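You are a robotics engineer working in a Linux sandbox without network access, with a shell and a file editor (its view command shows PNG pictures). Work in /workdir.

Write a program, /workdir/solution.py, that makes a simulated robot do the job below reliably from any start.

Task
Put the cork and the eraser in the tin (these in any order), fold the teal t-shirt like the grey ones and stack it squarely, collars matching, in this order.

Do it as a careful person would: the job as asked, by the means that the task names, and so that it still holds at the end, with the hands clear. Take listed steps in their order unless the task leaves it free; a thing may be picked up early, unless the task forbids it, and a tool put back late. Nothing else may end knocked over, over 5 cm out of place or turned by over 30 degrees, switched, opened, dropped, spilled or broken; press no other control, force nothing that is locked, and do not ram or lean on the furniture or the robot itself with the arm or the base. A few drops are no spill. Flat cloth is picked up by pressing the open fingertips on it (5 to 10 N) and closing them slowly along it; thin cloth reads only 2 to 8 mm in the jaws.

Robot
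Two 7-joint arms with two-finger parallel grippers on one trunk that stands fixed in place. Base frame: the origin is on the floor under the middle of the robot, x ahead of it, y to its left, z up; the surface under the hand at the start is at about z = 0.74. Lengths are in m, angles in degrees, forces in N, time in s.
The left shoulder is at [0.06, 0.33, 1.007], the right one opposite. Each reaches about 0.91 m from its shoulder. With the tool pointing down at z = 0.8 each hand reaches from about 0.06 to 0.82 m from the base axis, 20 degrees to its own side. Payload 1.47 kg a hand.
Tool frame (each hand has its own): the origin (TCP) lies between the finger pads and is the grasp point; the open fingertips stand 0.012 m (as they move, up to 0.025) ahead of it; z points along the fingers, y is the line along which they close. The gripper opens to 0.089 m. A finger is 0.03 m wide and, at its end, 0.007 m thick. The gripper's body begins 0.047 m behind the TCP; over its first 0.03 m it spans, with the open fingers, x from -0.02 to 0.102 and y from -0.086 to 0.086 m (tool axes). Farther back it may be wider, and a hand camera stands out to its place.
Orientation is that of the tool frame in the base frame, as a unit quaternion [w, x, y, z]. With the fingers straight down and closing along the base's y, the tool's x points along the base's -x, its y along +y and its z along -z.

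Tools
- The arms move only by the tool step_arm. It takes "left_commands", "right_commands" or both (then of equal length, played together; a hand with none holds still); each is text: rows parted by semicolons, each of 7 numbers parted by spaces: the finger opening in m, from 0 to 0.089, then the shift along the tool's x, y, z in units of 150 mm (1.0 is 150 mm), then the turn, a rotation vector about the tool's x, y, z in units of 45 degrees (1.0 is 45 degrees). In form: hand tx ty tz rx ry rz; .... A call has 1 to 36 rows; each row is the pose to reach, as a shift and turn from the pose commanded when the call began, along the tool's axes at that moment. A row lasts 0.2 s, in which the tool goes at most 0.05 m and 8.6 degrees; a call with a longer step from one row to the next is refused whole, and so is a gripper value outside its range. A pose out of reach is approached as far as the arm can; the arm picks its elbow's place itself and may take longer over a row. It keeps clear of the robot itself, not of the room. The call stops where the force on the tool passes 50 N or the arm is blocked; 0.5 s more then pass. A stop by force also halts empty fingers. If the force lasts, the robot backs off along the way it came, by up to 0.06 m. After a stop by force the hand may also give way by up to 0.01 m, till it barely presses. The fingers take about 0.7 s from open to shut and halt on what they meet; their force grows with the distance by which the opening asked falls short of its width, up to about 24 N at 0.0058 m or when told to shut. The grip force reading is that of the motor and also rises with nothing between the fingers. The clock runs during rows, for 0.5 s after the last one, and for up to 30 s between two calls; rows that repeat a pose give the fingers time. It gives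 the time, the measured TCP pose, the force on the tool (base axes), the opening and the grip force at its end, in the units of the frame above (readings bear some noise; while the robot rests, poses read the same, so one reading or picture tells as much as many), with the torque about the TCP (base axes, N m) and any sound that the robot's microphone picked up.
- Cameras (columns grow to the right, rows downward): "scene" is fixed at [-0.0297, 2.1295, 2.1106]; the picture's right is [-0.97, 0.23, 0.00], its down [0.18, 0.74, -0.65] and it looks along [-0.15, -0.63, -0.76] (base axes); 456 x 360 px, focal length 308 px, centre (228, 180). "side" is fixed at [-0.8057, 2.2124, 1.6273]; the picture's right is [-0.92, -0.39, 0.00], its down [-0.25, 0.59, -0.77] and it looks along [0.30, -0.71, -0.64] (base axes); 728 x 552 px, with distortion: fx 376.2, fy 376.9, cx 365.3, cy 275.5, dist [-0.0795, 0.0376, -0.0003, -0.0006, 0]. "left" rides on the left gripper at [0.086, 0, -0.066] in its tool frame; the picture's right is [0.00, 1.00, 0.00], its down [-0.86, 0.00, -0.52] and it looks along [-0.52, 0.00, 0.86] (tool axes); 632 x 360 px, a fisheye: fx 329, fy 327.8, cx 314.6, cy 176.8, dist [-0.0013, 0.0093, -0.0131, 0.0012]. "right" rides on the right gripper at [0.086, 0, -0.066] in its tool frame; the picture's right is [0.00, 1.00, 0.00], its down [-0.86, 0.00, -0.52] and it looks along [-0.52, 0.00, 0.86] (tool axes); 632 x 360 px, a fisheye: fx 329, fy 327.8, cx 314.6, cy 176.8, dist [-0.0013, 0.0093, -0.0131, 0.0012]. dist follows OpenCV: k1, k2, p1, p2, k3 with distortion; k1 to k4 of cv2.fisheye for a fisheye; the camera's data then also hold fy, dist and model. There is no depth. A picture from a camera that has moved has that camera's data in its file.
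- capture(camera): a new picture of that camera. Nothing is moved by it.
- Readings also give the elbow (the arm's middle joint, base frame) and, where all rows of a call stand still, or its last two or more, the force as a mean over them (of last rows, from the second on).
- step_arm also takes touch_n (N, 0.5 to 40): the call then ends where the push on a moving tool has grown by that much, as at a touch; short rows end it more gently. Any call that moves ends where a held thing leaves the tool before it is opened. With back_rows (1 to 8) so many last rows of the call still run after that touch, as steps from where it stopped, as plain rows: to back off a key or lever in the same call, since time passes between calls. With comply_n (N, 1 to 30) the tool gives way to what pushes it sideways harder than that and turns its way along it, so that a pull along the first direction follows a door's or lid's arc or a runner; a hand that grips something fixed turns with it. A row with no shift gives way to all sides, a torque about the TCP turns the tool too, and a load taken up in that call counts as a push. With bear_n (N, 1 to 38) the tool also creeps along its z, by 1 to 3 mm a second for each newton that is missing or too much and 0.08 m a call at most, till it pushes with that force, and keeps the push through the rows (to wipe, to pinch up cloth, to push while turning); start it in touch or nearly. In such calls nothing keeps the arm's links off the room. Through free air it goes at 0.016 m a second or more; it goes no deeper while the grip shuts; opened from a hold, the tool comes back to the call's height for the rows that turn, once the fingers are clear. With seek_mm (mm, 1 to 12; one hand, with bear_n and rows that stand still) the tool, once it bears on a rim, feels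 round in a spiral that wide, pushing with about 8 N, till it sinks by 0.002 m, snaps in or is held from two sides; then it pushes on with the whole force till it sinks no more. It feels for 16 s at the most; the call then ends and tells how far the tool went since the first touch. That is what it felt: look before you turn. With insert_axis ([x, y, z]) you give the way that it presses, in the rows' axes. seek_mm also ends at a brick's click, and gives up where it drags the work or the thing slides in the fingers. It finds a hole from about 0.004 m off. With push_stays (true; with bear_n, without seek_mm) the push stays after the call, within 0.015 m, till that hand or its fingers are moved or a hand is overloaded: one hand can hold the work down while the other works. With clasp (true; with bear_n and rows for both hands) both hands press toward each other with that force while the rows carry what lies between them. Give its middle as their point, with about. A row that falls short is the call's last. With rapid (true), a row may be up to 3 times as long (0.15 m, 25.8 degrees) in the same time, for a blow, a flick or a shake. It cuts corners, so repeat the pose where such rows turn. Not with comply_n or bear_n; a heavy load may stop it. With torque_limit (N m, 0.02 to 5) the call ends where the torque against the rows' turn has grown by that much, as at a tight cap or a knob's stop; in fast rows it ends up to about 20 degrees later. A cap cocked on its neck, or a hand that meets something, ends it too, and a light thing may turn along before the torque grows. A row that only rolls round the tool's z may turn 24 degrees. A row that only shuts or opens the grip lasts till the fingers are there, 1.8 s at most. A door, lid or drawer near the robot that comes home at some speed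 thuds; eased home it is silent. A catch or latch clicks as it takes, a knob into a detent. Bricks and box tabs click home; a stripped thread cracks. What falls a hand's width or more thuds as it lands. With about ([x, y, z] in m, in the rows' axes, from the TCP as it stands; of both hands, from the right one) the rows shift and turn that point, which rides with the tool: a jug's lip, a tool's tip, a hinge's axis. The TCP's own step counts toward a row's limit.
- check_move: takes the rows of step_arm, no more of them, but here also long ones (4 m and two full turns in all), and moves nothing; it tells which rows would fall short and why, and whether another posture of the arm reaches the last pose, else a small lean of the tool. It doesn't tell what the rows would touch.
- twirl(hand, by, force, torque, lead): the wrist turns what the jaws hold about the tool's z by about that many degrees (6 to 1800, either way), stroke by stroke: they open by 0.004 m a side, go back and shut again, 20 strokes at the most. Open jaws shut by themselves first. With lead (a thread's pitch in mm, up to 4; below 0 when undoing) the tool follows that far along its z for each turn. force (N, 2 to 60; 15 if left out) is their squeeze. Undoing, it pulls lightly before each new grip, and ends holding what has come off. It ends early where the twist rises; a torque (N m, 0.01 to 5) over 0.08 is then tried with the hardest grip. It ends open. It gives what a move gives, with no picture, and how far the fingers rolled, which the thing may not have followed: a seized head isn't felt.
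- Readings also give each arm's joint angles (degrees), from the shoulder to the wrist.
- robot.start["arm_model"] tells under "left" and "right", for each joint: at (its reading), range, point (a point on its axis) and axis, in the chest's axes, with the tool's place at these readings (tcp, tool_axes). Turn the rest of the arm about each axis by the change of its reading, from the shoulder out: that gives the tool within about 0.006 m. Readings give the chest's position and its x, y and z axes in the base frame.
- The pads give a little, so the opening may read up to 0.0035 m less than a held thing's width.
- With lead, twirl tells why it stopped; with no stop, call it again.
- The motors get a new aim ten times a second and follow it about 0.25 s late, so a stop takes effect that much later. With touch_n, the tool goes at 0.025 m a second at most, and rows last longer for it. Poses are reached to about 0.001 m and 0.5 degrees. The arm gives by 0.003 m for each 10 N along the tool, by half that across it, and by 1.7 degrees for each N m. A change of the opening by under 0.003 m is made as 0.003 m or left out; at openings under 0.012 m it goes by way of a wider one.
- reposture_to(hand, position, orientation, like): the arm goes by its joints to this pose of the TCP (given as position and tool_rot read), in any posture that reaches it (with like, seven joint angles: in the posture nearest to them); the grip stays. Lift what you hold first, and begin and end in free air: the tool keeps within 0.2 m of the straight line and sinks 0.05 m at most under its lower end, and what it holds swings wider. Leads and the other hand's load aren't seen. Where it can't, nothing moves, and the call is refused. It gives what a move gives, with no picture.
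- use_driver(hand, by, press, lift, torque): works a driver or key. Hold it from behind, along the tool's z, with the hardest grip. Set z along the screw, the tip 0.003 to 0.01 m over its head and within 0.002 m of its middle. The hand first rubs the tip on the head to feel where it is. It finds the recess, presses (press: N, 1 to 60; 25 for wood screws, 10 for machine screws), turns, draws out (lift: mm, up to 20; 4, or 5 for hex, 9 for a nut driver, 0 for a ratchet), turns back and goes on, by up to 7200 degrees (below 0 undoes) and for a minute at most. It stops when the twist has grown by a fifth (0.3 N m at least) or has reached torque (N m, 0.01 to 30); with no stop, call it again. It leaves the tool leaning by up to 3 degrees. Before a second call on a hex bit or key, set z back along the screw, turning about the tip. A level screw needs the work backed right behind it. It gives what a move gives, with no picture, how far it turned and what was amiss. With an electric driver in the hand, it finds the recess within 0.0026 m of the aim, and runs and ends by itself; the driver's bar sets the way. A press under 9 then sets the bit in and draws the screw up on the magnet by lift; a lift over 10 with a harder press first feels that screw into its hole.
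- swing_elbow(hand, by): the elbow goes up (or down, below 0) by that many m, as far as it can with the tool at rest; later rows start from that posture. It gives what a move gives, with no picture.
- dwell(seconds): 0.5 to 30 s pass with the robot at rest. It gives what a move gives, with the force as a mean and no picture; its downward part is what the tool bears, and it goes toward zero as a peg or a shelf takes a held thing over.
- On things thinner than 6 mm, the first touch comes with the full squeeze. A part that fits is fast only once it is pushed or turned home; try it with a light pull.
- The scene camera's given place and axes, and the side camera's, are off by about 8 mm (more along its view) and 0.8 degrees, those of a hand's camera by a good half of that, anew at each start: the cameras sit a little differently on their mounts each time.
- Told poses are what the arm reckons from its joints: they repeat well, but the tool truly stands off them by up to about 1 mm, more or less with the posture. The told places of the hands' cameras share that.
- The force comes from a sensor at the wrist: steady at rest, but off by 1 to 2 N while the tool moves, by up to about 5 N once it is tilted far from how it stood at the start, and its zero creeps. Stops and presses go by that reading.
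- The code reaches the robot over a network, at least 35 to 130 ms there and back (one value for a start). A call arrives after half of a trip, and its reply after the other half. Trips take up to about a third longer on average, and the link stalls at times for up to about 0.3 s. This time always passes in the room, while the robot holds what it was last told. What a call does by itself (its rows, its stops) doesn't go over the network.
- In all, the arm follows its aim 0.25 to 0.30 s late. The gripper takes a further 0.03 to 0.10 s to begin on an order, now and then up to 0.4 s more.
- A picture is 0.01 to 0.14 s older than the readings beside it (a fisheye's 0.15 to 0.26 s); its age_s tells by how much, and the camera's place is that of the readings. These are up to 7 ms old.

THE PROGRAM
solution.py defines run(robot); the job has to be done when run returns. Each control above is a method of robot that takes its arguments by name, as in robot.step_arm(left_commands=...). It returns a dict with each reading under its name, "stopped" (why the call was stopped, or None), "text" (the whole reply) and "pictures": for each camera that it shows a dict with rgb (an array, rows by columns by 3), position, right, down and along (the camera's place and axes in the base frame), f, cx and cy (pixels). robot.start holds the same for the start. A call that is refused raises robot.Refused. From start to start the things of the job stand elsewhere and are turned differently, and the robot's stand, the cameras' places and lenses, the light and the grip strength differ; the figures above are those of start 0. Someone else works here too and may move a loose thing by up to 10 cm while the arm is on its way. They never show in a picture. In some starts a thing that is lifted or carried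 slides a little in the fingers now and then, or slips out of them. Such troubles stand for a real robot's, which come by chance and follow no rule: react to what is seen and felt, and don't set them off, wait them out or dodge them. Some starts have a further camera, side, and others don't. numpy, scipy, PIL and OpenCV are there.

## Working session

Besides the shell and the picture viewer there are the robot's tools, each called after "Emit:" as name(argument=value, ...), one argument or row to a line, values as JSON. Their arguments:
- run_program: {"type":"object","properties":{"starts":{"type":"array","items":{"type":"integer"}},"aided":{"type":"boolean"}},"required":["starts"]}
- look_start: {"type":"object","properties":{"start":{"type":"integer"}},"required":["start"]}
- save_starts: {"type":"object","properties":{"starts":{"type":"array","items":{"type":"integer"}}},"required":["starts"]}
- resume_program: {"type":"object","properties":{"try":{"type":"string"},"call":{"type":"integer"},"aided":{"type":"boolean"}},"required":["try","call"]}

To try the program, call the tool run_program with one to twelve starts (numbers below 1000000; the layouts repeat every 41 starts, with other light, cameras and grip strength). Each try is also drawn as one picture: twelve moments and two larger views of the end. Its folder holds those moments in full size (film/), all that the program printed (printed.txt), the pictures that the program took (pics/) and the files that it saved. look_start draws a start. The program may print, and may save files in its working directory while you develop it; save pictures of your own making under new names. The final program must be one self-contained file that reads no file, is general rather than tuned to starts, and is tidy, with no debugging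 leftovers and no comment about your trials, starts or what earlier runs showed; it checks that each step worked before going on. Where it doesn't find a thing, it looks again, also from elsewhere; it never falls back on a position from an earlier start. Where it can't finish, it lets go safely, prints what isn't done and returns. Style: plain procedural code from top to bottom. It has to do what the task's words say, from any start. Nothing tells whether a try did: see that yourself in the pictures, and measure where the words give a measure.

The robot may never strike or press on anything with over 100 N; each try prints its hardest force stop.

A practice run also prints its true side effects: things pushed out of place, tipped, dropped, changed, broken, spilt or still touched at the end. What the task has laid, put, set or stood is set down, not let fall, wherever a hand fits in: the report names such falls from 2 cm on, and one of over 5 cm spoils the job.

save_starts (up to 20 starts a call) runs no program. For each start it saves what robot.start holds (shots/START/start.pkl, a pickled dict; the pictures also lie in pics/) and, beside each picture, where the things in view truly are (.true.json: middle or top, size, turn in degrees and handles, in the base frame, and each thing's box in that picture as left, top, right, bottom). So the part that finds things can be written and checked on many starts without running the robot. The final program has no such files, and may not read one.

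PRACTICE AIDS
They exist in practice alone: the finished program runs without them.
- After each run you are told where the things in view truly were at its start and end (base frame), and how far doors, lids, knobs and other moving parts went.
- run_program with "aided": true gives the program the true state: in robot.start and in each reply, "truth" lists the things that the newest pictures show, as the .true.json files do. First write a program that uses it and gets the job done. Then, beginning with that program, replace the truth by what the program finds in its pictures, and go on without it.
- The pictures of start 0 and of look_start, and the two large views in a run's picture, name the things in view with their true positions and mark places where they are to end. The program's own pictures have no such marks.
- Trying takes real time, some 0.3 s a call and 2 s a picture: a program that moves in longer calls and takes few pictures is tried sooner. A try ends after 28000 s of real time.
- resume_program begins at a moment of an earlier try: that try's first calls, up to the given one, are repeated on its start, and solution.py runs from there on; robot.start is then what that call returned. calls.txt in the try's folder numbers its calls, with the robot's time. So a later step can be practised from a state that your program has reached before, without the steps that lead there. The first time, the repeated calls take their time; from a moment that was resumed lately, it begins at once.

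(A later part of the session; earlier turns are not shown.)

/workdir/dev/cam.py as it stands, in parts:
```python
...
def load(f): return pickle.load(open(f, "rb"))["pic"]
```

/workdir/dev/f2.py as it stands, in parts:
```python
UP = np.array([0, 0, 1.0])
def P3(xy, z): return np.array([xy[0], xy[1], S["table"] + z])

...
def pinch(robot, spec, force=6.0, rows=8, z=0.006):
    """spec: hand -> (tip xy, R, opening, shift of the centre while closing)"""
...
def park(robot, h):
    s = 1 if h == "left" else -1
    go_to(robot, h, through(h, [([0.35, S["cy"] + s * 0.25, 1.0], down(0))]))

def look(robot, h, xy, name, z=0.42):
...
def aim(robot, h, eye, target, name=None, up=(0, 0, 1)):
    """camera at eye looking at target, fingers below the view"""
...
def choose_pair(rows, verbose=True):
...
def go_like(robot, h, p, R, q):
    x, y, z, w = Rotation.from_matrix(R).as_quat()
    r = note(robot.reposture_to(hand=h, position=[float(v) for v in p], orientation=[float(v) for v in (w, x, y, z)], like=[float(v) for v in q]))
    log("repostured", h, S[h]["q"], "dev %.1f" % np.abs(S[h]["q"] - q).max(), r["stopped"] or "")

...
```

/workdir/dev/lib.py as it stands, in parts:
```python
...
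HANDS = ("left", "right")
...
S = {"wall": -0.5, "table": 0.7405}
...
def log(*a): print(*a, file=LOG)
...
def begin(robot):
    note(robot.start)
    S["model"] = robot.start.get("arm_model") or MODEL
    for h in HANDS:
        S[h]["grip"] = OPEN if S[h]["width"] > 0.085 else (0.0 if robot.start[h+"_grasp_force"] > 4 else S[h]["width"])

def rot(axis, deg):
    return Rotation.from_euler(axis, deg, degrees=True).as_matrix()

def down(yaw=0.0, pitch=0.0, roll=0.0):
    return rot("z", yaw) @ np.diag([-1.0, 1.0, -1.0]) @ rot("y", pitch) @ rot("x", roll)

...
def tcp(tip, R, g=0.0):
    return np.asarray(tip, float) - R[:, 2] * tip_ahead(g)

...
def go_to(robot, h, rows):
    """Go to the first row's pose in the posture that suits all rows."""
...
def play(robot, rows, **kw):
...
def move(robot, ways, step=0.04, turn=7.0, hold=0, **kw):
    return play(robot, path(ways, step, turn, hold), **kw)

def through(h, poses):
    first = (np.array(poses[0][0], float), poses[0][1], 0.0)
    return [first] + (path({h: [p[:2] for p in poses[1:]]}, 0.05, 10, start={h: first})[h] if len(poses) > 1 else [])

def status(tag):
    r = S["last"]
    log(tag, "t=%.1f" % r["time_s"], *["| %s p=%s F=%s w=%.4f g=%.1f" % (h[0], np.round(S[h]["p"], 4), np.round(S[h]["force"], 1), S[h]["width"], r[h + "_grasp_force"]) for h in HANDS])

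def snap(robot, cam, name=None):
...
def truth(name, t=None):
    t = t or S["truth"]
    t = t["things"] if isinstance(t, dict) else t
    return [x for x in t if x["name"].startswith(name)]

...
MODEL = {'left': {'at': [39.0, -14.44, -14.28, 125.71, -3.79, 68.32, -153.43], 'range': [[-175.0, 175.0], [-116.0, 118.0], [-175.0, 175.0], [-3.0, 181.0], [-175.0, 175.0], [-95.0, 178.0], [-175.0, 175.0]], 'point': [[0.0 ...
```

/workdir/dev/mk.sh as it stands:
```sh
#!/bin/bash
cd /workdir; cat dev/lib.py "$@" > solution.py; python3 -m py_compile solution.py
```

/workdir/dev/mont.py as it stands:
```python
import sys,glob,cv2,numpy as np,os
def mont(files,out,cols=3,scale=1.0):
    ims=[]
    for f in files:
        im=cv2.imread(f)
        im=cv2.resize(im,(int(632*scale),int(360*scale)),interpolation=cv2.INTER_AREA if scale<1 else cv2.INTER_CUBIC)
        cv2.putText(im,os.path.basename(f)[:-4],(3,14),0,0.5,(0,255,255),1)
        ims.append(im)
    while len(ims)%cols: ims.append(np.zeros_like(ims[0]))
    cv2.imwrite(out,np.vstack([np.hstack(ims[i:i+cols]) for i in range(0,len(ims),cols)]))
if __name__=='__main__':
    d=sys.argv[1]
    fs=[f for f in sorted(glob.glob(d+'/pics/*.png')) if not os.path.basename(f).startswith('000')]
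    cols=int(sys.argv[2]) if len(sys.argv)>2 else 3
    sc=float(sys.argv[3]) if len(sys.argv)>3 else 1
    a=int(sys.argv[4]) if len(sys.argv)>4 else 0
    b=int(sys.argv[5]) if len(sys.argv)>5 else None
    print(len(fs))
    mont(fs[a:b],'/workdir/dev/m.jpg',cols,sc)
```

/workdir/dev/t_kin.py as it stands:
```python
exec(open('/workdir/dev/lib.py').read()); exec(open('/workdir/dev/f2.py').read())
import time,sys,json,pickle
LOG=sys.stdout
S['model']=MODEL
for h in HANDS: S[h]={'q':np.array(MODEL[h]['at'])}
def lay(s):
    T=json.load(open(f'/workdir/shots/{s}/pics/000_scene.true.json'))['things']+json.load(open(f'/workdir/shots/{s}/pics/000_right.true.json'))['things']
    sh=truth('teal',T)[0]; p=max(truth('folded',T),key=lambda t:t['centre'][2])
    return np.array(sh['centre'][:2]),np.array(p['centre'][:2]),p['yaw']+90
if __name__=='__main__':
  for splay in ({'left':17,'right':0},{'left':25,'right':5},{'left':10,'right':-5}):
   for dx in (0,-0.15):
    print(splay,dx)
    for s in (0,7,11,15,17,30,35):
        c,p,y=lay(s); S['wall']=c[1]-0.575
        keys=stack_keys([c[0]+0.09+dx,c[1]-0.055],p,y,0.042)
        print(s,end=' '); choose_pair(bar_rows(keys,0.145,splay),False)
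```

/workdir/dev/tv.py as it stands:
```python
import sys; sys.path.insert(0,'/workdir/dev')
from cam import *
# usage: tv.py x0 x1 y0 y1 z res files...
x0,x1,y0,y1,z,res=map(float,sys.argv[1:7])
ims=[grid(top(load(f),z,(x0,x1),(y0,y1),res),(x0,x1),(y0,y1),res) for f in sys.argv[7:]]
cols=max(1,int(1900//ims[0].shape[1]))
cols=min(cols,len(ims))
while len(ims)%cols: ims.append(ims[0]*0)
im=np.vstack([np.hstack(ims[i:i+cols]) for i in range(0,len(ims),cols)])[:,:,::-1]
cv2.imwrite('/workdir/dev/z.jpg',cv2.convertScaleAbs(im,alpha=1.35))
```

```bash
cd /workdir && cat > dev/t_lay.py <<'E'
exec(open('/workdir/dev/t_kin.py').read().split("if __name__")[0])
for s in range(41):
    c,p,y=lay(s)
    B=rot('z',y)[:2,:2]
    sh=np.array([0.06,0.33])
    d=lambda u,v: np.linalg.norm(p+B@[u,v]-sh)
    print(s,np.round(c,2),np.round(p,3),round(y),'wallgap %.3f'%(min((p+B@[u,-0.0945])[1] for u in(-.115,.115))-(c[1]-0.575)),'nearwall %.2f farleft %.2f nearleft %.2f'%(d(-0.075,-0.075),d(0.09,0.065),d(-0.075,0.06)))
E
python3 dev/t_lay.py
```

```text
0 [0.52 0.02] [ 0.426 -0.428] 2 wallgap 0.029 nearwall 0.89 farleft 0.83 nearleft 0.76
1 [0.52 0.07] [ 0.465 -0.333] -1 wallgap 0.076 nearwall 0.81 farleft 0.78 nearleft 0.69
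2 [0.52 0.02] [ 0.438 -0.415] -5 wallgap 0.036 nearwall 0.87 farleft 0.84 nearleft 0.75
3 [0.52 0.02] [ 0.449 -0.424] 4 wallgap 0.029 nearwall 0.89 farleft 0.83 nearleft 0.77
4 [0.47 0.07] [ 0.386 -0.371] -3 wallgap 0.034 nearwall 0.81 farleft 0.77 nearleft 0.69
5 [0.52 0.02] [ 0.399 -0.413] -2 wallgap 0.044 nearwall 0.86 farleft 0.81 nearleft 0.73
6 [0.47 0.02] [ 0.378 -0.423] 2 wallgap 0.034 nearwall 0.87 farleft 0.80 nearleft 0.74
7 [0.57 0.02] [ 0.5   -0.417] 1 wallgap 0.042 nearwall 0.90 farleft 0.86 nearleft 0.78
8 [0.52 0.02] [ 0.441 -0.372] 0 wallgap 0.088 nearwall 0.84 farleft 0.79 nearleft 0.71
9 [0.52 0.07] [ 0.444 -0.377] 2 wallgap 0.030 nearwall 0.84 farleft 0.79 nearleft 0.72
10 [0.52 0.07] [ 0.43  -0.354] -4 wallgap 0.049 nearwall 0.81 farleft 0.78 nearleft 0.69
11 [0.47 0.07] [ 0.364 -0.332] -18 wallgap 0.048 nearwall 0.74 farleft 0.75 nearleft 0.63
12 [0.47 0.07] [ 0.467 -0.327] -6 wallgap 0.072 nearwall 0.79 farleft 0.78 nearleft 0.68
13 [0.47 0.07] [ 0.393 -0.368] -1 wallgap 0.041 nearwall 0.81 farleft 0.76 nearleft 0.69
14 [0.47 0.07] [ 0.398 -0.367] -3 wallgap 0.038 nearwall 0.81 farleft 0.77 nearleft 0.69
15 [0.52 0.07] [ 0.533 -0.335] 25 wallgap 0.036 nearwall 0.88 farleft 0.77 nearleft 0.75
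16 [0.47 0.02] [ 0.386 -0.427] 1 wallgap 0.032 nearwall 0.87 farleft 0.81 nearleft 0.74
17 [0.57 0.07] [ 0.5   -0.368] 1 wallgap 0.041 nearwall 0.86 farleft 0.82 nearleft 0.74
18 [0.47 0.07] [ 0.393 -0.374] 3 wallgap 0.031 nearwall 0.83 farleft 0.76 nearleft 0.70
19 [ 0.47 -0.03] [ 0.4   -0.467] 8 wallgap 0.028 nearwall 0.92 farleft 0.83 nearleft 0.79
20 [0.47 0.07] [ 0.375 -0.337] 12 wallgap 0.052 nearwall 0.80 farleft 0.70 nearleft 0.66
21 [0.52 0.02] [ 0.437 -0.425] 1 wallgap 0.034 nearwall 0.88 farleft 0.83 nearleft 0.76
22 [0.52 0.02] [ 0.404 -0.409] 7 wallgap 0.038 nearwall 0.87 farleft 0.79 nearleft 0.74
23 [0.52 0.07] [ 0.407 -0.366] -2 wallgap 0.041 nearwall 0.81 farleft 0.77 nearleft 0.69
24 [0.47 0.07] [ 0.429 -0.343] 7 wallgap 0.054 nearwall 0.82 farleft 0.75 nearleft 0.69
25 [0.52 0.02] [ 0.45  -0.418] -1 wallgap 0.041 nearwall 0.88 farleft 0.84 nearleft 0.76
26 [0.47 0.07] [ 0.344 -0.376] 0 wallgap 0.034 nearwall 0.81 farleft 0.74 nearleft 0.68
27 [0.57 0.02] [ 0.505 -0.376] -2 wallgap 0.081 nearwall 0.86 farleft 0.84 nearleft 0.74
28 [0.52 0.02] [ 0.42  -0.388] 8 wallgap 0.057 nearwall 0.86 farleft 0.78 nearleft 0.72
29 [0.52 0.02] [ 0.444 -0.425] 3 wallgap 0.030 nearwall 0.89 farleft 0.83 nearleft 0.76
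30 [0.47 0.07] [ 0.355 -0.31 ] -7 wallgap 0.087 nearwall 0.74 farleft 0.71 nearleft 0.62
31 [0.47 0.07] [ 0.388 -0.369] 1 wallgap 0.040 nearwall 0.82 farleft 0.76 nearleft 0.69
32 [0.52 0.07] [ 0.48  -0.334] -4 wallgap 0.069 nearwall 0.81 farleft 0.79 nearleft 0.69
33 [0.47 0.07] [ 0.408 -0.339] -10 wallgap 0.053 nearwall 0.78 farleft 0.77 nearleft 0.66
34 [0.47 0.07] [ 0.4   -0.368] 1 wallgap 0.041 nearwall 0.82 farleft 0.76 nearleft 0.69
35 [ 0.47 -0.03] [ 0.438 -0.457] -3 wallgap 0.048 nearwall 0.91 farleft 0.87 nearleft 0.79
36 [0.47 0.07] [ 0.495 -0.34 ] 1 wallgap 0.069 nearwall 0.83 farleft 0.80 nearleft 0.71
37 [0.47 0.07] [ 0.403 -0.363] -5 wallgap 0.038 nearwall 0.80 farleft 0.77 nearleft 0.68
38 [0.52 0.07] [ 0.45  -0.368] 1 wallgap 0.041 nearwall 0.84 farleft 0.79 nearleft 0.71
39 [0.47 0.07] [ 0.37  -0.356] -3 wallgap 0.049 nearwall 0.79 farleft 0.74 nearleft 0.67
40 [0.52 0.02] [ 0.435 -0.425] 1 wallgap 0.034 nearwall 0.88 farleft 0.83 nearleft 0.76
```

```bash
cd /workdir && cat > dev/r5.py <<'E'
def shove(robot, h, c, z, yaw, d, turn, force=4.0, g=0.08):
    R = down(yaw); R1 = down(yaw + turn)
    p0 = tcp(P3(c, z), R, g); p1 = p0 + [*d, 0]
    go_to(robot, h, through(h, [(p0 + 0.08 * UP, R), (p0, R), (p1, R1)]))
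    move(robot, {h: [(p0 + 0.02 * UP, R, g), (p0,)]}, hold=1)
    play(robot, {h: [(S[h]["p"], S[h]["R"], g)] * 8}, bear_n=force); status("pressed")
    move(robot, {h: [(S[h]["p"] + [*d, 0], R1)]}, step=0.008, turn=3, bear_n=force); status("slid")
    move(robot, {h: [(S[h]["p"] + 0.06 * UP,)]})

def run(robot):
    begin(robot); S["cy"] = cy = 0.02; S["wall"] = cy - 0.575
    park(robot, "left")
    shove(robot, "right", [0.6, 0.02], 0.026, 0, [-0.06, 0], 0)
    look(robot, "right", [0.55, S["cy"]], "a")
    shove(robot, "right", [0.56, 0.02], 0.026, -90, [0, 0], 25)
    look(robot, "right", [0.55, S["cy"]], "b")
E
dev/mk.sh dev/f2.py dev/r5.py
```

```text
(no output)
```

Emit:
resume_program(
  try="010_start0",
  call=61,
  aided=true,
)

```text
start 0: the program ran to its end; ended at 171 s after 17 calls; force stops 0; side effects: none; picture: runs/012_start0/film.png
truly, at the start (base frame, m): cork middle [0.401, -0.205, 0.757], turned -32.0 degrees; tin top [0.754, -0.316, 0.744], turned -68.0 degrees; eraser middle [0.349, 0.251, 0.748], turned 150.0 degrees; teal t-shirt middle [0.521, 0.02, 0.742], its own corners (two of the hem, then the upper outer ends) [[0.29, -0.146, 0.742], [0.289, 0.187, 0.742], [0.636, 0.273, 0.743], [0.636, -0.232, 0.743]], the middle of its top edge [0.724, 0.02, 0.742], 100% lying open; palette middle [0.393, 0.383, 0.749], turned -90.0 degrees; thimble cup middle [0.32, 0.381, 0.753], turned -90.0 degrees; model cradle middle [0.486, 0.41, 0.747], turned -90.0 degrees; folded grey t-shirt middle [0.426, -0.428, 0.771], turned -88.0 degrees; wooden painting handle middle [0.398, 0.453, 0.768], turned -90.0 degrees; folded grey t-shirt middle [0.436, -0.424, 0.75], turned -91.0 degrees; coal store middle [0.582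, 0.44, 0.774], turned -90.0 degrees; thimble cup middle [0.32, 0.443, 0.753], turned -90.0 degrees
truly, at the end (base frame, m): cork middle [0.766, -0.345, 0.761], turned -33.0 degrees; tin top [0.755, -0.316, 0.744], turned -68.0 degrees; eraser middle [0.74, -0.284, 0.752], turned 180.0 degrees; teal t-shirt middle [0.556, 0.014, 0.751], its own corners (two of the hem, then the upper outer ends) [[0.679, 0.019, 0.747], [0.638, 0.101, 0.747], [0.587, -0.016, 0.753], [0.556, 0.068, 0.754]], the middle of its top edge [0.658, 0.057, 0.742], 28% lying open; thimble cup middle [0.32, 0.381, 0.753], turned -90.0 degrees; palette middle [0.393, 0.383, 0.749], turned -90.0 degrees; wooden painting handle middle [0.398, 0.453, 0.768], turned -90.0 degrees; thimble cup middle [0.32, 0.443, 0.753], turned -90.0 degrees; model cradle middle [0.486, 0.41, 0.747], turned -90.0 degrees; coal store middle [0.582, 0.44, 0.774], turned -90.0 degrees; purple brush middle [0.374, 0.566, 0.756], turned 1.0 degrees; drip tray middle [0.315, 0.579, 0.746], turned -90.0 degrees
```

```bash
cd /workdir; cat runs/012_start0/log.txt; python3 dev/tv.py 0.38 0.78 -0.17 0.2 0.765 0.0008 runs/010_start0/b.pkl runs/012_start0/a.pkl runs/012_start0/b.pkl
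```

```text
choose left wall 0.708 way 0.708 lim 8 miss 0.0000 [-34. -46.  35. 142.  25.  79. 167.] [-34. -46.  35. 142.  25.  79. 167.]
repostured left [-34.3 -46.   34.9 142.1  24.8  79.2 166.5] dev 0.1 
choose right wall 0.165 way 0.065 lim 27 miss 0.0000 [  34.   40.   -1.   78.    1.   62. -148.] [  37.   37.   -1.   97.    1.   46. -144.]
repostured right [  32.1   39.7    1.2   77.9   -0.7   62.3 -146.5] dev 2.5 
pressed t=151.4 | l p=[0.3505 0.27   1.0002] F=[-0.5 -0.1  0.2] w=0.0889 g=0.2 | r p=[0.6008 0.0197 0.7692] F=[-0.7 -0.1  1.8] w=0.0803 g=0.8
slid t=153.7 | l p=[0.3504 0.27   1.0002] F=[-0.3 -0.1  0.2] w=0.0889 g=0.0 | r p=[0.5411 0.0197 0.7671] F=[ 1.1 -0.5  3.1] w=0.0806 g=1.5
choose right wall 0.165 way 0.165 lim 40 miss 0.0000 [  17.   32.   30.   59.   -1.  107. -135.] [  17.   32.   30.   59.   -1.  107. -135.]
repostured right [  16.8   31.9   30.5   59.5   -1.6  106.6 -135.2] dev 0.7 
a [[0.67, -0.023, 0.747], [0.663, 0.068, 0.746], [0.572, -0.023, 0.753], [0.574, 0.068, 0.754]] [0.665, 0.019, 0.742] 0.27 0.774 [[0.461, 0.11, 0.754], [0.461, -0.076, 0.751], [0.657, -0.072, 0.746], [0.655, 0.114, 0.77]]
choose right wall 0.165 way 0.165 lim 78 miss 0.0000 [ 37.  33.  -3.  89.   2.  58. -56.] [ 33.  40.   3.  92.  -2.  48. -79.]
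repostured right [ 35.7  32.8  -0.8  89.4   0.5  57.9 -55.1] dev 1.7 
pressed t=164.2 | l p=[0.3505 0.27   1.0002] F=[-0.4 -0.3 -0.1] w=0.0889 g=0.1 | r p=[0.5607 0.0201 0.7666] F=[-0.2 -0.3  0.9] w=0.0803 g=0.5
slid t=166.7 | l p=[0.3505 0.27   1.0002] F=[-0.4 -0.2 -0.2] w=0.0889 g=0.1 | r p=[0.5611 0.0207 0.7639] F=[-0.1  0.4  3.3] w=0.0806 g=2.0
choose right wall 0.165 way 0.165 lim 40 miss 0.0000 [  17.   32.   30.   59.   -1.  107. -135.] [  17.   32.   30.   59.   -1.  107. -135.]
repostured right [  16.9   31.8   30.1   59.5   -1.4  106.6 -135. ] dev 0.4 
b [[0.679, 0.019, 0.747], [0.638, 0.101, 0.747], [0.587, -0.016, 0.753], [0.556, 0.068, 0.754]] [0.658, 0.057, 0.742] 0.28 0.774 [[0.435, 0.065, 0.754], [0.504, -0.107, 0.752], [0.684, -0.031, 0.746], [0.614, 0.142, 0.769]]
```

View /workdir/dev/z.jpg

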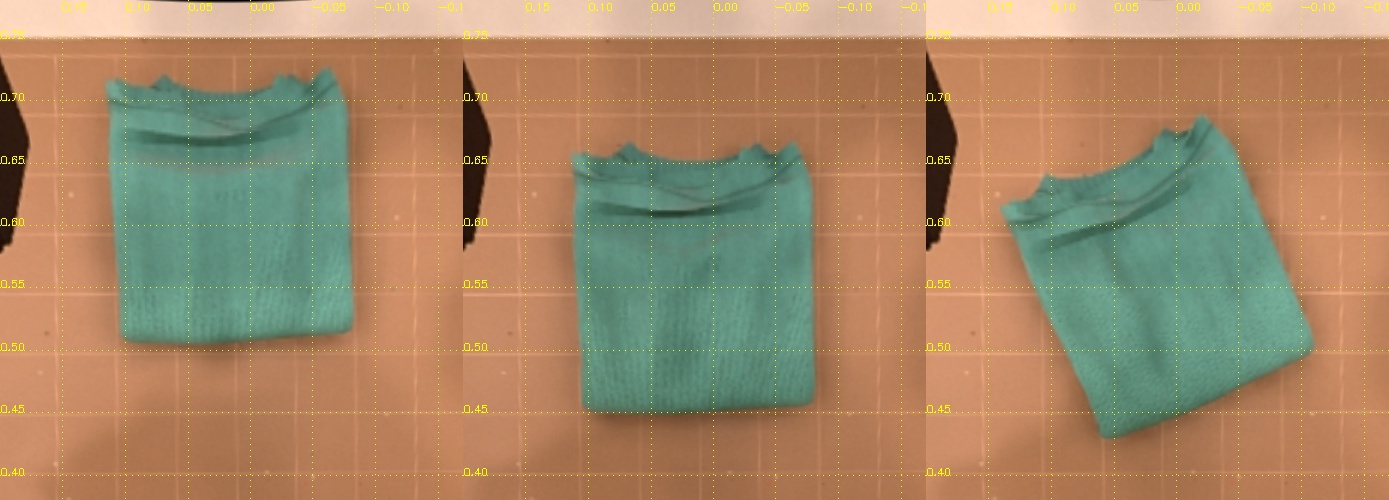

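```bash
cd /workdir && cat > dev/f3.py <<'E'
def shove(robot, h, c, z, yaw, d, turn, force=4.0, g=0.08, tilt=None):
    R = down(yaw); R1 = down(yaw + turn)
    p0 = tcp(P3(c, z), R, g); p1 = p0 + [*d, 0]
    go_to(robot, h, through(h, [(p0 + 0.08 * UP, R), (p0, R), (p1, R1)]))
    move(robot, {h: [(p0 + 0.02 * UP, R, g), (p0,)]}, hold=1)
    play(robot, {h: [(S[h]["p"], S[h]["R"], g)] * 8}, bear_n=force); status("pressed")
    move(robot, {h: [(S[h]["p"] + [*d, 0], R1)]}, step=0.008, turn=3, bear_n=force); status("slid")
    move(robot, {h: [(S[h]["p"] + 0.06 * UP,)]})

def bar(k, span):
    """k: x y z yaw rollL rollR splayL splayR"""
    out = {}
    for h, s, roll, splay in (("left", -1, k[4], k[6]), ("right", 1, k[5], k[7])):
        B = rot("z", k[3]) @ rot("x", -roll)
        R = B @ rot("y", -splay) @ down(0 if s < 0 else -180)
        out[h] = (tcp(np.array(k[:3]) + B[:, 0] * s * span / 2, R), R, 0.0)
    return out

def bar_rows(keys, span, step=0.03, turn=6):
    rows = {h: [] for h in HANDS}
    keys = np.array(keys, float)
    for a, b in zip(keys[:-1], keys[1:]):
        n = int(np.ceil(max(np.linalg.norm(b[:3] - a[:3]) / step, np.abs(b[3:] - a[3:]).max() / turn, 1)))
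        for f in np.linspace(0, 1, n + 1)[1:]:
            for h, pose in bar(a + f * (b - a), span).items(): rows[h].append(pose)
    return rows

def stack_keys(mid, yaw, pile, pyaw, top, rl=60, rr=40, sl=12, sr=-5, sl2=20, sr2=0, short=0.02, depth=0.04, W=0.19, r0=8):
    T = S["table"]; L = W - depth
    v = rot("z", pyaw)[:, 1]; m = np.array([*mid, T]); w = rot("z", yaw)[:, 1]
    at = lambda u, z: [*(np.array([*pile, T + top + z]) + v * (u + short)), pyaw, rl, rr, sl2, sr2]
    fr = lambda u, z, r: [*(m + w * u + z * UP), yaw, r, r, sl, sr]
    return [fr(0, 0.10, r0), fr(0, 0.01, r0), fr(0.02, 0.07, r0), fr(0.05, L + 0.04, r0 + 7),
            at(0.17, L + 0.02), at(-W / 2 + 0.02, L + 0.01), at(-W / 2 + 0.025, L - 0.03), at(-0.02, 0.07), at(W / 2 - depth, 0.015)]
E
cat > dev/t_kin.py <<'E'
for f in ('lib','f2','f3'): exec(open(f'/workdir/dev/{f}.py').read())
import time,sys,json,pickle
LOG=sys.stdout
S['model']=MODEL
for h in HANDS: S[h]={'q':np.array(MODEL[h]['at'])}
def lay(s):
    T=json.load(open(f'/workdir/shots/{s}/pics/000_scene.true.json'))['things']+json.load(open(f'/workdir/shots/{s}/pics/000_right.true.json'))['things']
    sh=truth('teal',T)[0]; p=max(truth('folded',T),key=lambda t:t['centre'][2])
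    return np.array(sh['centre'][:2]),np.array(p['centre'][:2]),p['yaw']+90
if __name__=='__main__':
  for kw in (dict(),dict(rr=25),dict(rr=60),dict(rl=70,rr=30),dict(rl=70,rr=30,sl2=28,sr2=5)):
   for yaw in (0,-25):
    print(kw,yaw)
    for s in (0,7,11,15,19,30):
        c,p,y=lay(s); S['wall']=c[1]-0.575
        keys=stack_keys([0.45,c[1]-0.08],yaw,p,y,0.042,**kw)
        print(s,end=' '); choose_pair(bar_rows(keys,0.15),False)
E
time python3 dev/t_kin.py
```

```text
{} 0
0 pair gap 0.025 at 29/37 wall 0.070 lim 21 51 miss 0.0003 0.0000
7 pair gap 0.045 at 2/37 wall 0.078 lim 42 68 miss 0.0000 0.0000
11 pair gap 0.059 at 27/37 wall 0.036 lim 31 50 miss 0.0087 0.0000
15 pair gap 0.059 at 0/37 wall 0.061 lim 32 62 miss 0.0009 0.0000
19 pair gap 0.039 at 30/37 wall 0.095 lim 44 41 miss 0.0007 0.0000
30 pair gap 0.040 at 27/37 wall 0.039 lim 23 46 miss 0.0002 0.0000
{} -25
0 pair gap 0.025 at 29/37 wall 0.069 lim 21 51 miss 0.0000 0.0000
7 pair gap 0.072 at 2/37 wall 0.086 lim 34 67 miss 0.0000 0.0000
11 pair gap 0.059 at 27/37 wall 0.036 lim 21 50 miss 0.0000 0.0000
15 pair gap 0.074 at 28/38 wall 0.058 lim 15 61 miss 0.0003 0.0000
19 pair gap -0.008 at 25/37 wall 0.095 lim 26 41 miss 0.0004 0.0000
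30 pair gap 0.040 at 27/37 wall 0.041 lim 20 46 miss 0.0000 0.0000
{'rr': 25} 0
0 pair gap 0.025 at 29/37 wall 0.048 lim 21 49 miss 0.0003 0.0000
7 pair gap 0.045 at 2/37 wall 0.057 lim 42 66 miss 0.0000 0.0000
11 pair gap 0.059 at 27/37 wall 0.033 lim 31 45 miss 0.0087 0.0000
15 pair gap 0.059 at 0/37 wall 0.048 lim 32 62 miss 0.0009 0.0000
19 pair gap 0.039 at 30/37 wall 0.067 lim 44 39 miss 0.0007 0.0000
30 pair gap 0.040 at 27/37 wall 0.036 lim 23 42 miss 0.0002 0.0000
{'rr': 25} -25
0 pair gap 0.025 at 29/37 wall 0.048 lim 21 49 miss 0.0000 0.0000
7 pair gap 0.072 at 2/37 wall 0.057 lim 34 66 miss 0.0000 0.0000
11 pair gap 0.059 at 27/37 wall 0.034 lim 21 45 miss 0.0000 0.0000
15 pair gap 0.077 at 0/38 wall 0.045 lim 15 61 miss 0.0003 0.0000
19 pair gap -0.008 at 25/37 wall 0.067 lim 26 39 miss 0.0004 0.0000
30 pair gap 0.040 at 27/37 wall 0.039 lim 20 42 miss 0.0000 0.0000
{'rr': 60} 0
0 pair gap 0.025 at 29/37 wall 0.093 lim 21 52 miss 0.0003 0.0000
7 pair gap 0.045 at 2/37 wall 0.102 lim 42 70 miss 0.0000 0.0000
11 pair gap 0.054 at 2/37 wall 0.063 lim 31 57 miss 0.0087 0.0000
15 pair gap 0.040 at 27/37 wall 0.071 lim 29 61 miss 0.0010 0.0000
19 pair gap 0.039 at 30/37 wall 0.119 lim 44 42 miss 0.0003 0.0000
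30 pair gap 0.034 at 27/37 wall 0.063 lim 7 52 miss 0.0000 0.0000
{'rr': 60} -25
0 pair gap 0.025 at 29/37 wall 0.094 lim 21 52 miss 0.0000 0.0000
7 pair gap 0.051 at 27/37 wall 0.113 lim 34 65 miss 0.0000 0.0000
11 pair gap 0.059 at 27/37 wall 0.065 lim 21 57 miss 0.0000 0.0000
15 pair gap 0.051 at 28/38 wall 0.087 lim 15 54 miss 0.0003 0.0000
19 pair gap -0.008 at 25/37 wall 0.119 lim 26 42 miss 0.0004 0.0000
30 pair gap 0.040 at 27/37 wall 0.066 lim 20 52 miss 0.0000 0.0000
{'rl': 70, 'rr': 30} 0
0 pair gap 0.026 at 29/39 wall 0.057 lim 28 49 miss 0.0002 0.0000
7 pair gap 0.045 at 2/39 wall 0.067 lim 40 67 miss 0.0000 0.0000
11 pair gap 0.064 at 29/39 wall 0.032 lim 29 47 miss 0.0087 0.0000
15 pair gap 0.059 at 0/39 wall 0.051 lim 30 62 miss 0.0007 0.0000
19 pair gap -0.033 at 29/39 wall 0.076 lim -70 39 miss 0.0322 0.0000
30 pair gap 0.045 at 29/39 wall 0.036 lim 7 44 miss 0.0002 0.0000
{'rl': 70, 'rr': 30} -25
0 pair gap 0.024 at 29/39 wall 0.057 lim 24 49 miss 0.0000 0.0000
7 pair gap 0.072 at 2/39 wall 0.067 lim 34 66 miss 0.0000 0.0000
11 pair gap 0.064 at 29/39 wall 0.034 lim 14 47 miss 0.0000 0.0000
15 pair gap 0.077 at 0/39 wall 0.049 lim 31 61 miss 0.0020 0.0000
19 pair gap -0.028 at 28/39 wall 0.076 lim -75 39 miss 0.0090 0.0000
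30 pair gap 0.045 at 29/39 wall 0.039 lim 18 43 miss 0.0000 0.0000
{'rl': 70, 'rr': 30, 'sl2': 28, 'sr2': 5} 0
0 pair gap 0.055 at 0/39 wall 0.057 lim 31 45 miss 0.0001 0.0000
7 pair gap 0.045 at 2/39 wall 0.067 lim 24 61 miss 0.0001 0.0000
11 pair gap 0.052 at 29/39 wall 0.037 lim 27 42 miss 0.0087 0.0000
15 pair gap 0.039 at 16/39 wall 0.037 lim 24 58 miss 0.0005 0.0000
19 pair gap 0.004 at 30/39 wall 0.075 lim 29 35 miss 0.0005 0.0000
30 pair gap 0.036 at 29/39 wall 0.050 lim 17 39 miss 0.0001 0.0000
{'rl': 70, 'rr': 30, 'sl2': 28, 'sr2': 5} -25
0 pair gap -0.014 at 30/39 wall 0.057 lim 1 45 miss 0.0006 0.0000
7 pair gap 0.064 at 29/39 wall 0.067 lim 19 61 miss 0.0002 0.0000
11 pair gap 0.052 at 29/39 wall 0.035 lim 19 42 miss 0.0000 0.0000
15 pair gap 0.077 at 0/39 wall 0.043 lim 22 57 miss 0.0003 0.0000
19 pair gap 0.003 at 36/39 wall 0.075 lim -187 35 miss 0.0008 0.0000
30 pair gap 0.036 at 29/39 wall 0.037 lim 20 39 miss 0.0001 0.0000
real	0m17.900s
user	0m17.483s
sys	0m0.139s
```

```bash
cd /workdir && cat > dev/r6.py <<'E'
def run(robot):
    begin(robot); S["cy"] = cy = 0.02; S["wall"] = cy - 0.575
    go_to(robot, "left", through("left", [([0.3, 0.35, 1.0], down(0))]))
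    shove(robot, "right", [0.6, 0.02], 0.024, 0, [-0.15, 0], 0)
    # bundle now x 0.365..0.565, right edge y=-0.075
    pile = np.array([0.426, -0.428]); span = 0.145; g = 0.046
    edge = np.array([0.465, -0.076])
    c = edge + [0, g / 2 - 0.005]; mid = c + [0, g / 2]
    keys = stack_keys(mid, 0, pile, 2, 0.042, rl=65, rr=45, sl=10, sr=-3, sl2=25, sr2=3, r0=-8)
    rows = bar_rows(keys, span)
    tr = choose_pair(rows)
    for h in ("right", "left"): go_like(robot, h, *rows[h][0][:2], tr[h][0])
    poses = bar(keys[1], span)
    pinch(robot, {h: (c + [s * span / 2, 0], poses[h][1], g, (0, g / 2)) for h, s in (("left", -1), ("right", 1))}, z=0.02)
    snap(robot, "left"); snap(robot, "right")
    for a, b in ((1, 3), (3, 5), (5, 7), (7, 8)):
        play(robot, bar_rows(keys[a:b + 1], span, step=0.015, turn=5)); status("key %d" % b)
        snap(robot, "left"); snap(robot, "right"); snap(robot, "side")
    move(robot, {h: [(None, None, 0.028)] for h in HANDS}, hold=1)
    move(robot, {h: [(S[h]["p"] + [0, 0.05, 0.015],), (S[h]["p"] + [0, 0.07, 0.1],)] for h in HANDS}, step=0.012)
    move(robot, {"left": [(S["left"]["p"] + [0, 0.3, 0.1],)]})
    go_to(robot, "left", through("left", [([0.3, 0.35, 1.0], down(0))]))
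    look(robot, "right", pile + [0, 0.05], "b", z=0.36)
    park(robot, "right")
    aim(robot, "left", np.array([0.42, -0.1, 0.9]), [0.43, -0.43, 0.79], "side")
E
dev/mk.sh dev/f2.py dev/f3.py dev/r6.py
```

```text
(no output)
```

Emit:
resume_program(
  try="010_start0",
  call=61,
  aided=true,
)

```text
start 0: the program crashed; ended at 183 s after 22 calls; force stops 0; side effects: rt tee is still touched; picture: runs/013_start0/film.png
truly, at the start (base frame, m): cork middle [0.401, -0.205, 0.757], turned -32.0 degrees; tin top [0.754, -0.316, 0.744], turned -68.0 degrees; eraser middle [0.349, 0.251, 0.748], turned 150.0 degrees; teal t-shirt middle [0.521, 0.02, 0.742], its own corners (two of the hem, then the upper outer ends) [[0.29, -0.146, 0.742], [0.289, 0.187, 0.742], [0.636, 0.273, 0.743], [0.636, -0.232, 0.743]], the middle of its top edge [0.724, 0.02, 0.742], 100% lying open; palette middle [0.393, 0.383, 0.749], turned -90.0 degrees; thimble cup middle [0.32, 0.381, 0.753], turned -90.0 degrees; model cradle middle [0.486, 0.41, 0.747], turned -90.0 degrees; folded grey t-shirt middle [0.426, -0.428, 0.771], turned -88.0 degrees; wooden painting handle middle [0.398, 0.453, 0.768], turned -90.0 degrees; folded grey t-shirt middle [0.436, -0.424, 0.75], turned -91.0 degrees; coal store middle [0.582, 0.44, 0.774], turned -90.0 degrees; thimble cup middle [0.32, 0.443, 0.753], turned -90.0 degrees
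truly, at the end (base frame, m): cork middle [0.766, -0.345, 0.761], turned -33.0 degrees; tin top [0.755, -0.316, 0.744], turned -68.0 degrees; eraser middle [0.74, -0.284, 0.752], turned 180.0 degrees; teal t-shirt middle [0.436, -0.186, 0.861], its own corners (two of the hem, then the upper outer ends) [[0.545, -0.191, 0.934], [0.541, -0.146, 0.742], [0.501, -0.182, 0.784], [0.45, -0.199, 0.829]], the middle of its top edge [0.542, -0.199, 0.882], 14% lying open; folded grey t-shirt middle [0.426, -0.428, 0.771], turned -88.0 degrees; folded grey t-shirt middle [0.436, -0.424, 0.75], turned -91.0 degrees; tin middle [0.755, -0.316, 0.75], turned -68.0 degrees
Traceback (most recent call last):
  File "solution.py", line 460, in run
    play(robot, bar_rows(keys[a:b + 1], span, step=0.015, turn=5)); status("key %d" % b)
    ~~~~^^^^^^^^^^^^^^^^^^^^^^^^^^^^^^^^^^^^^^^^^^^^^^^^^^^^^^^^^^
  File "solution.py", line 158, in play
    reply = note(robot.step_arm(**args, **kw))
                 ~~~~~~~~~~~~~~^^^^^^^^^^^^^^
Refused: row 1 steps farther than a row can; nothing moved
```

```bash
cd /workdir && cat runs/013_start0/log.txt; tail -8 runs/013_start0/calls.txt | cut -c1-300; python3 dev/mont.py runs/013_start0 3 1
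```

```text
choose left wall 0.745 way 0.745 lim 12 miss 0.0000 [-24. -51.  14. 150.  11.  80. 163.] [-24. -51.  14. 150.  11.  80. 163.]
repostured left [-23.2 -50.9  13.5 150.4  10.5  79.6 163.7] dev 0.4 
choose right wall 0.165 way 0.065 lim 27 miss 0.0000 [  34.   40.   -1.   78.    1.   62. -148.] [  42.   26.   -0.  116.    0.   38. -138.]
repostured right [  32.1   39.8    1.3   78.2   -0.7   62.  -146.7] dev 2.6 
pressed t=151.5 | l p=[0.3002 0.3497 0.9998] F=[-0.2 -0.3  0.2] w=0.0889 g=0.2 | r p=[0.6011 0.0194 0.7708] F=[-0.4 -0.2  1.7] w=0.0803 g=0.8
slid t=155.9 | l p=[0.3001 0.3497 0.9998] F=[-0.4 -0.3  0. ] w=0.0889 g=0.0 | r p=[0.4516 0.0205 0.7667] F=[ 1.5 -0.3  3.9] w=0.0806 g=1.4
pair gap 0.000 at 31/40 wall 0.066 lim -47 48 miss 0.0123 0.0000
[[ 120.   45.  -75.  120.   40.   53. -156.]
 [ 117.   69.  -58.   94.  173.   24. -218.]] [[ 29.  25.  -0. 107.  12.  48.  21.]
 [ 35.  18. -18. 130. -49.  56.  51.]] [0.014 0.018 0.021 0.02  0.018 0.017 0.017 0.018 0.018 0.02  0.021 0.031 0.041 0.052 0.059 0.066 0.073 0.081 0.089 0.094 0.099 0.104 0.102 0.101 0.1   0.082 0.06  0.041 0.025 0.015 0.007 0.    0.001
 0.006 0.018 0.029 0.042 0.058 0.074 0.092]
repostured right [ 30.   25.1  -1.4 106.9  12.2  47.3  20.4] dev 1.0 
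repostured left [ 118.8   41.2  -71.7  120.1   34.6   50.3 -152.3] dev 5.2 
pressed t=171.7 | l p=[ 0.391  -0.0596  0.7696] F=[-1.2  0.2  2.8] w=0.0461 g=0.1 | r p=[ 0.538  -0.0596  0.7683] F=[-0.2 -0.6  1.8] w=0.0464 g=0.4
pinched t=174.4 | l p=[ 0.392  -0.038   0.7733] F=[ 1.1 -1.5  5.5] w=0.0076 g=16.3 | r p=[ 0.5388 -0.0366  0.7729] F=[ 0.2 -1.5  5.7] w=0.0083 g=11.8
key 3 t=178.1 | l p=[0.3885 0.0158 0.9514] F=[ 1.4  0.6 -0.5] w=0.0072 g=15.6 | r p=[0.538  0.015  0.9512] F=[-1.1 -0.2 -0.5] w=0.0083 g=11.2
!! left hand out of reach, approached as far as the arm can: row 15 (row 15: joint 1, 7 at its end (1 is at the shoulder); short by 0.013 m and 3.0 degrees)
fell short by 0.29952736263885
key 5 t=182.2 | l p=[ 0.3479 -0.1664  0.9617] F=[ 2.9  3.6 -1.6] w=0.0068 g=13.8 | r p=[ 0.4983 -0.1791  0.9688] F=[-1.2  0.2 -0.4] w=0.0079 g=10.6
75 178.1 s step_arm
76 178.1 s capture
77 178.2 s capture
78 178.3 s capture
79 182.2 s step_arm
80 182.3 s capture
81 182.4 s capture
82 182.5 s capture
9
```

View /workdir/dev/m.jpg

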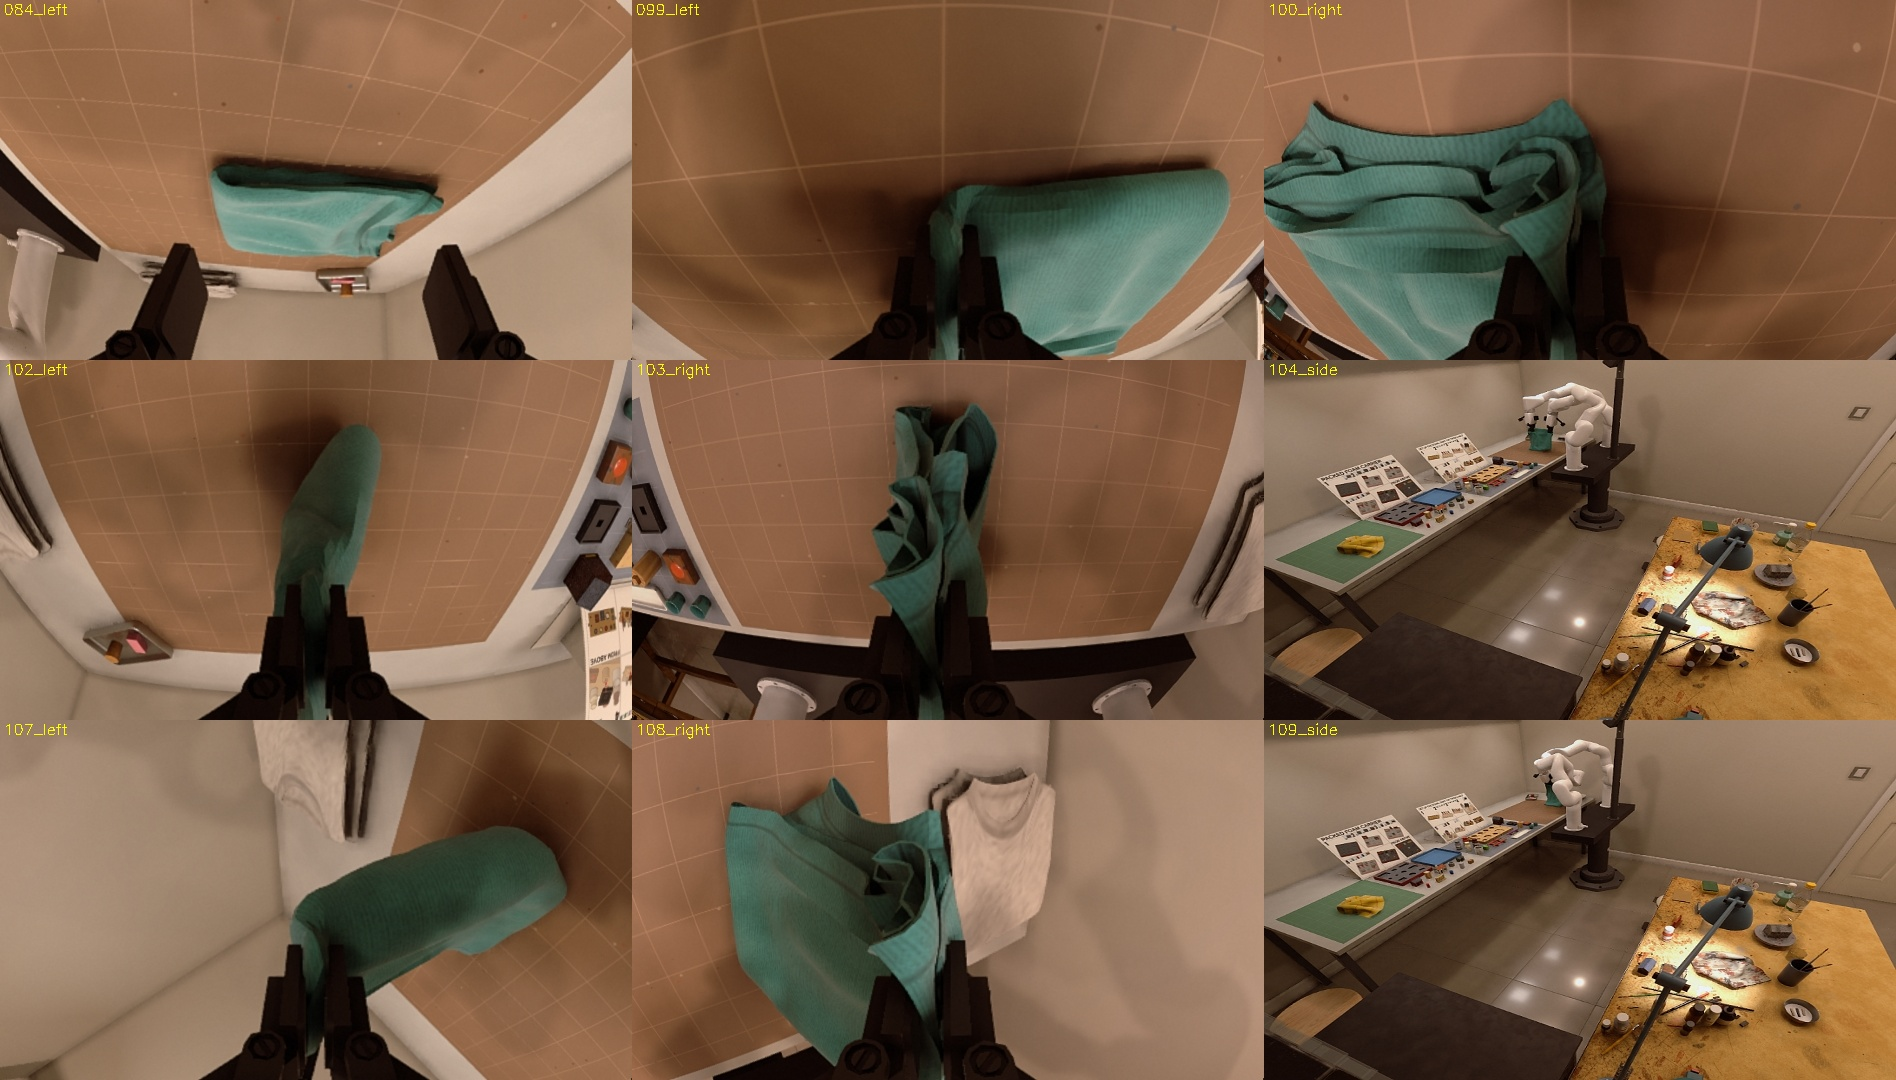

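```bash
cd /workdir && cat >> dev/f3.py <<'E'

def drag_keys(mid, yaw, pile, pyaw, top, u=-0.02, rl=25, rr=10, sl=10, sr=-3, sl2=15, sr2=0, r0=-8):
    T = S["table"]
    v = rot("z", pyaw)[:, 1]; m = np.array([*mid, T]); w = rot("z", yaw)[:, 1]
    at = lambda u, z: [*(np.array([*pile, T + top + z]) + v * u), pyaw, rl, rr, sl2, sr2]
    fr = lambda u, z, r: [*(m + w * u + z * UP), yaw, r, r, sl, sr]
    return [fr(0, 0.10, r0), fr(0, 0.01, r0), fr(-0.02, 0.06, r0), fr(-0.05, top + 0.06, 0), at(0.08, 0.06), at(u + 0.02, 0.04), at(u, 0.015)]
E
cat > dev/r7.py <<'E'
def report(tag):
    for t in truth("folded"): log(tag, t["centre"], t["yaw"])

def run(robot):
    begin(robot); S["cy"] = cy = 0.02; S["wall"] = cy - 0.575
    go_to(robot, "left", through("left", [([0.3, 0.35, 1.0], down(0))]))
    shove(robot, "right", [0.6, 0.02], 0.024, 0, [-0.185, -0.15], 0)
    pile = np.array([0.426, -0.428]); span = 0.145; g = 0.046
    edge = np.array([0.43, -0.226])
    c = edge + [0, g / 2 - 0.005]; mid = c + [0, g / 2]
    keys = drag_keys(mid, 0, pile, 2, 0.042)
    rows = bar_rows(keys, span)
    tr = choose_pair(rows)
    for h in ("right", "left"): go_like(robot, h, *rows[h][0][:2], tr[h][0])
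    poses = bar(keys[1], span)
    pinch(robot, {h: (c + [s * span / 2, 0], poses[h][1], g, (0, g / 2)) for h, s in (("left", -1), ("right", 1))}, z=0.02)
    for a, b in ((1, 3), (3, 6)):
        play(robot, bar_rows(keys[a:b + 1], span, step=0.015, turn=5)); status("key %d" % b)
        snap(robot, "left"); snap(robot, "right")
    move(robot, {h: [(None, None, 0.028)] for h in HANDS}, hold=1)
    move(robot, {h: [(S[h]["p"] + [0, -0.03, 0.01],), (S[h]["p"] + [0, -0.02, 0.07],)] for h in HANDS}, step=0.012)
    move(robot, {"left": [(S["left"]["p"] + [0, 0.3, 0.1],)]})
    go_to(robot, "left", through("left", [([0.3, 0.35, 1.0], down(0))]))
    look(robot, "right", pile + [0, 0.05], "a", z=0.36); report("a")
    shove(robot, "right", pile + [0, 0.02], 0.066, -90, [0, -0.02], 0)
    look(robot, "right", pile + [0, 0.05], "b", z=0.36); report("b")
    park(robot, "right")
    aim(robot, "left", np.array([0.42, -0.1, 0.9]), [0.43, -0.43, 0.79], "side")
E
cat > dev/t2.py <<'E'
exec(open('/workdir/dev/t_kin.py').read().split("if __name__")[0])
for kw in (dict(),dict(rl=35),dict(rl=35,u=0.0)):
    print(kw)
    for s in (0,7,11,15,19,30,35):
        c,p,y=lay(s); S['wall']=c[1]-0.575
        keys=drag_keys([p[0],p[1]+0.24],0,p,y,0.042,**kw)
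        print(s,end=' '); choose_pair(bar_rows(keys,0.145),s==0)
E
python3 dev/t2.py
```

```text
{}
0 pair gap 0.002 at 6/17 wall 0.041 lim 45 10 miss 0.0000 0.0000
[[  66.   34.   -2.   91.  -14.   58. -108.]
 [  71.   70.   -1.   42.  -10.   41.  -97.]] [[ 162.  -12. -147.  128.    3.   42.   12.]
 [ 150.  -10. -161.  133.  -21.   38.    4.]] [0.01  0.018 0.026 0.018 0.01  0.006 0.002 0.008 0.016 0.025 0.035 0.046 0.043 0.04  0.038 0.041 0.044]
7 pair gap -0.003 at 6/17 wall 0.041 lim 20 64 miss 0.0075 0.0000
11 pair gap 0.022 at 6/17 wall 0.030 lim 27 10 miss 0.0000 0.0000
15 pair gap -0.004 at 6/17 wall 0.040 lim 42 64 miss 0.0000 0.0000
19 pair gap -0.003 at 6/17 wall 0.072 lim 8 39 miss 0.0358 0.0000
30 pair gap 0.029 at 6/17 wall 0.038 lim 53 8 miss 0.0000 0.0000
35 pair gap 0.000 at 6/17 wall 0.064 lim 16 53 miss 0.0177 0.0000
{'rl': 35}
0 pair gap 0.002 at 6/18 wall 0.041 lim 56 10 miss 0.0000 0.0000
[[  66.   34.   -2.   91.  -14.   58. -108.]
 [  71.   62.   -2.   63.   -9.   18.  -95.]] [[ 162.  -12. -147.  128.    3.   42.   12.]
 [ 150.  -10. -161.  133.  -21.   38.    4.]] [0.01  0.018 0.026 0.018 0.01  0.006 0.002 0.011 0.022 0.036 0.051 0.063 0.075 0.073 0.072 0.071 0.071 0.071]
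7 pair gap -0.003 at 6/18 wall 0.041 lim 50 64 miss 0.0000 0.0000
11 pair gap 0.022 at 6/18 wall 0.030 lim 18 10 miss 0.0000 0.0000
15 pair gap -0.004 at 6/18 wall 0.040 lim 56 64 miss 0.0000 0.0000
19 pair gap -0.003 at 6/18 wall 0.072 lim 27 39 miss 0.0017 0.0000
30 pair gap 0.029 at 6/18 wall 0.038 lim 48 8 miss 0.0000 0.0000
35 pair gap 0.000 at 6/18 wall 0.064 lim 48 53 miss 0.0000 0.0000
{'rl': 35, 'u': 0.0}
0 pair gap 0.002 at 6/18 wall 0.045 lim 61 10 miss 0.0000 0.0000
[[  66.   34.   -2.   91.  -14.   58. -108.]
 [  71.   57.   -3.   71.   -9.   14.  -95.]] [[ 162.  -12. -147.  128.    3.   42.   12.]
 [ 151.   -9. -160.  134.  -21.   38.    6.]] [0.01  0.018 0.026 0.018 0.01  0.006 0.002 0.011 0.022 0.036 0.051 0.063 0.075 0.074 0.073 0.072 0.072 0.072]
7 pair gap -0.003 at 6/18 wall 0.045 lim 56 64 miss 0.0000 0.0000
11 pair gap 0.022 at 6/18 wall 0.028 lim 18 10 miss 0.0000 0.0000
15 pair gap -0.004 at 6/18 wall 0.044 lim 61 64 miss 0.0000 0.0000
19 pair gap -0.003 at 6/18 wall 0.092 lim 49 8 miss 0.0000 0.0000
30 pair gap 0.029 at 6/18 wall 0.038 lim 48 8 miss 0.0000 0.0000
35 pair gap 0.000 at 6/18 wall 0.068 lim 54 52 miss 0.0000 0.0000
```

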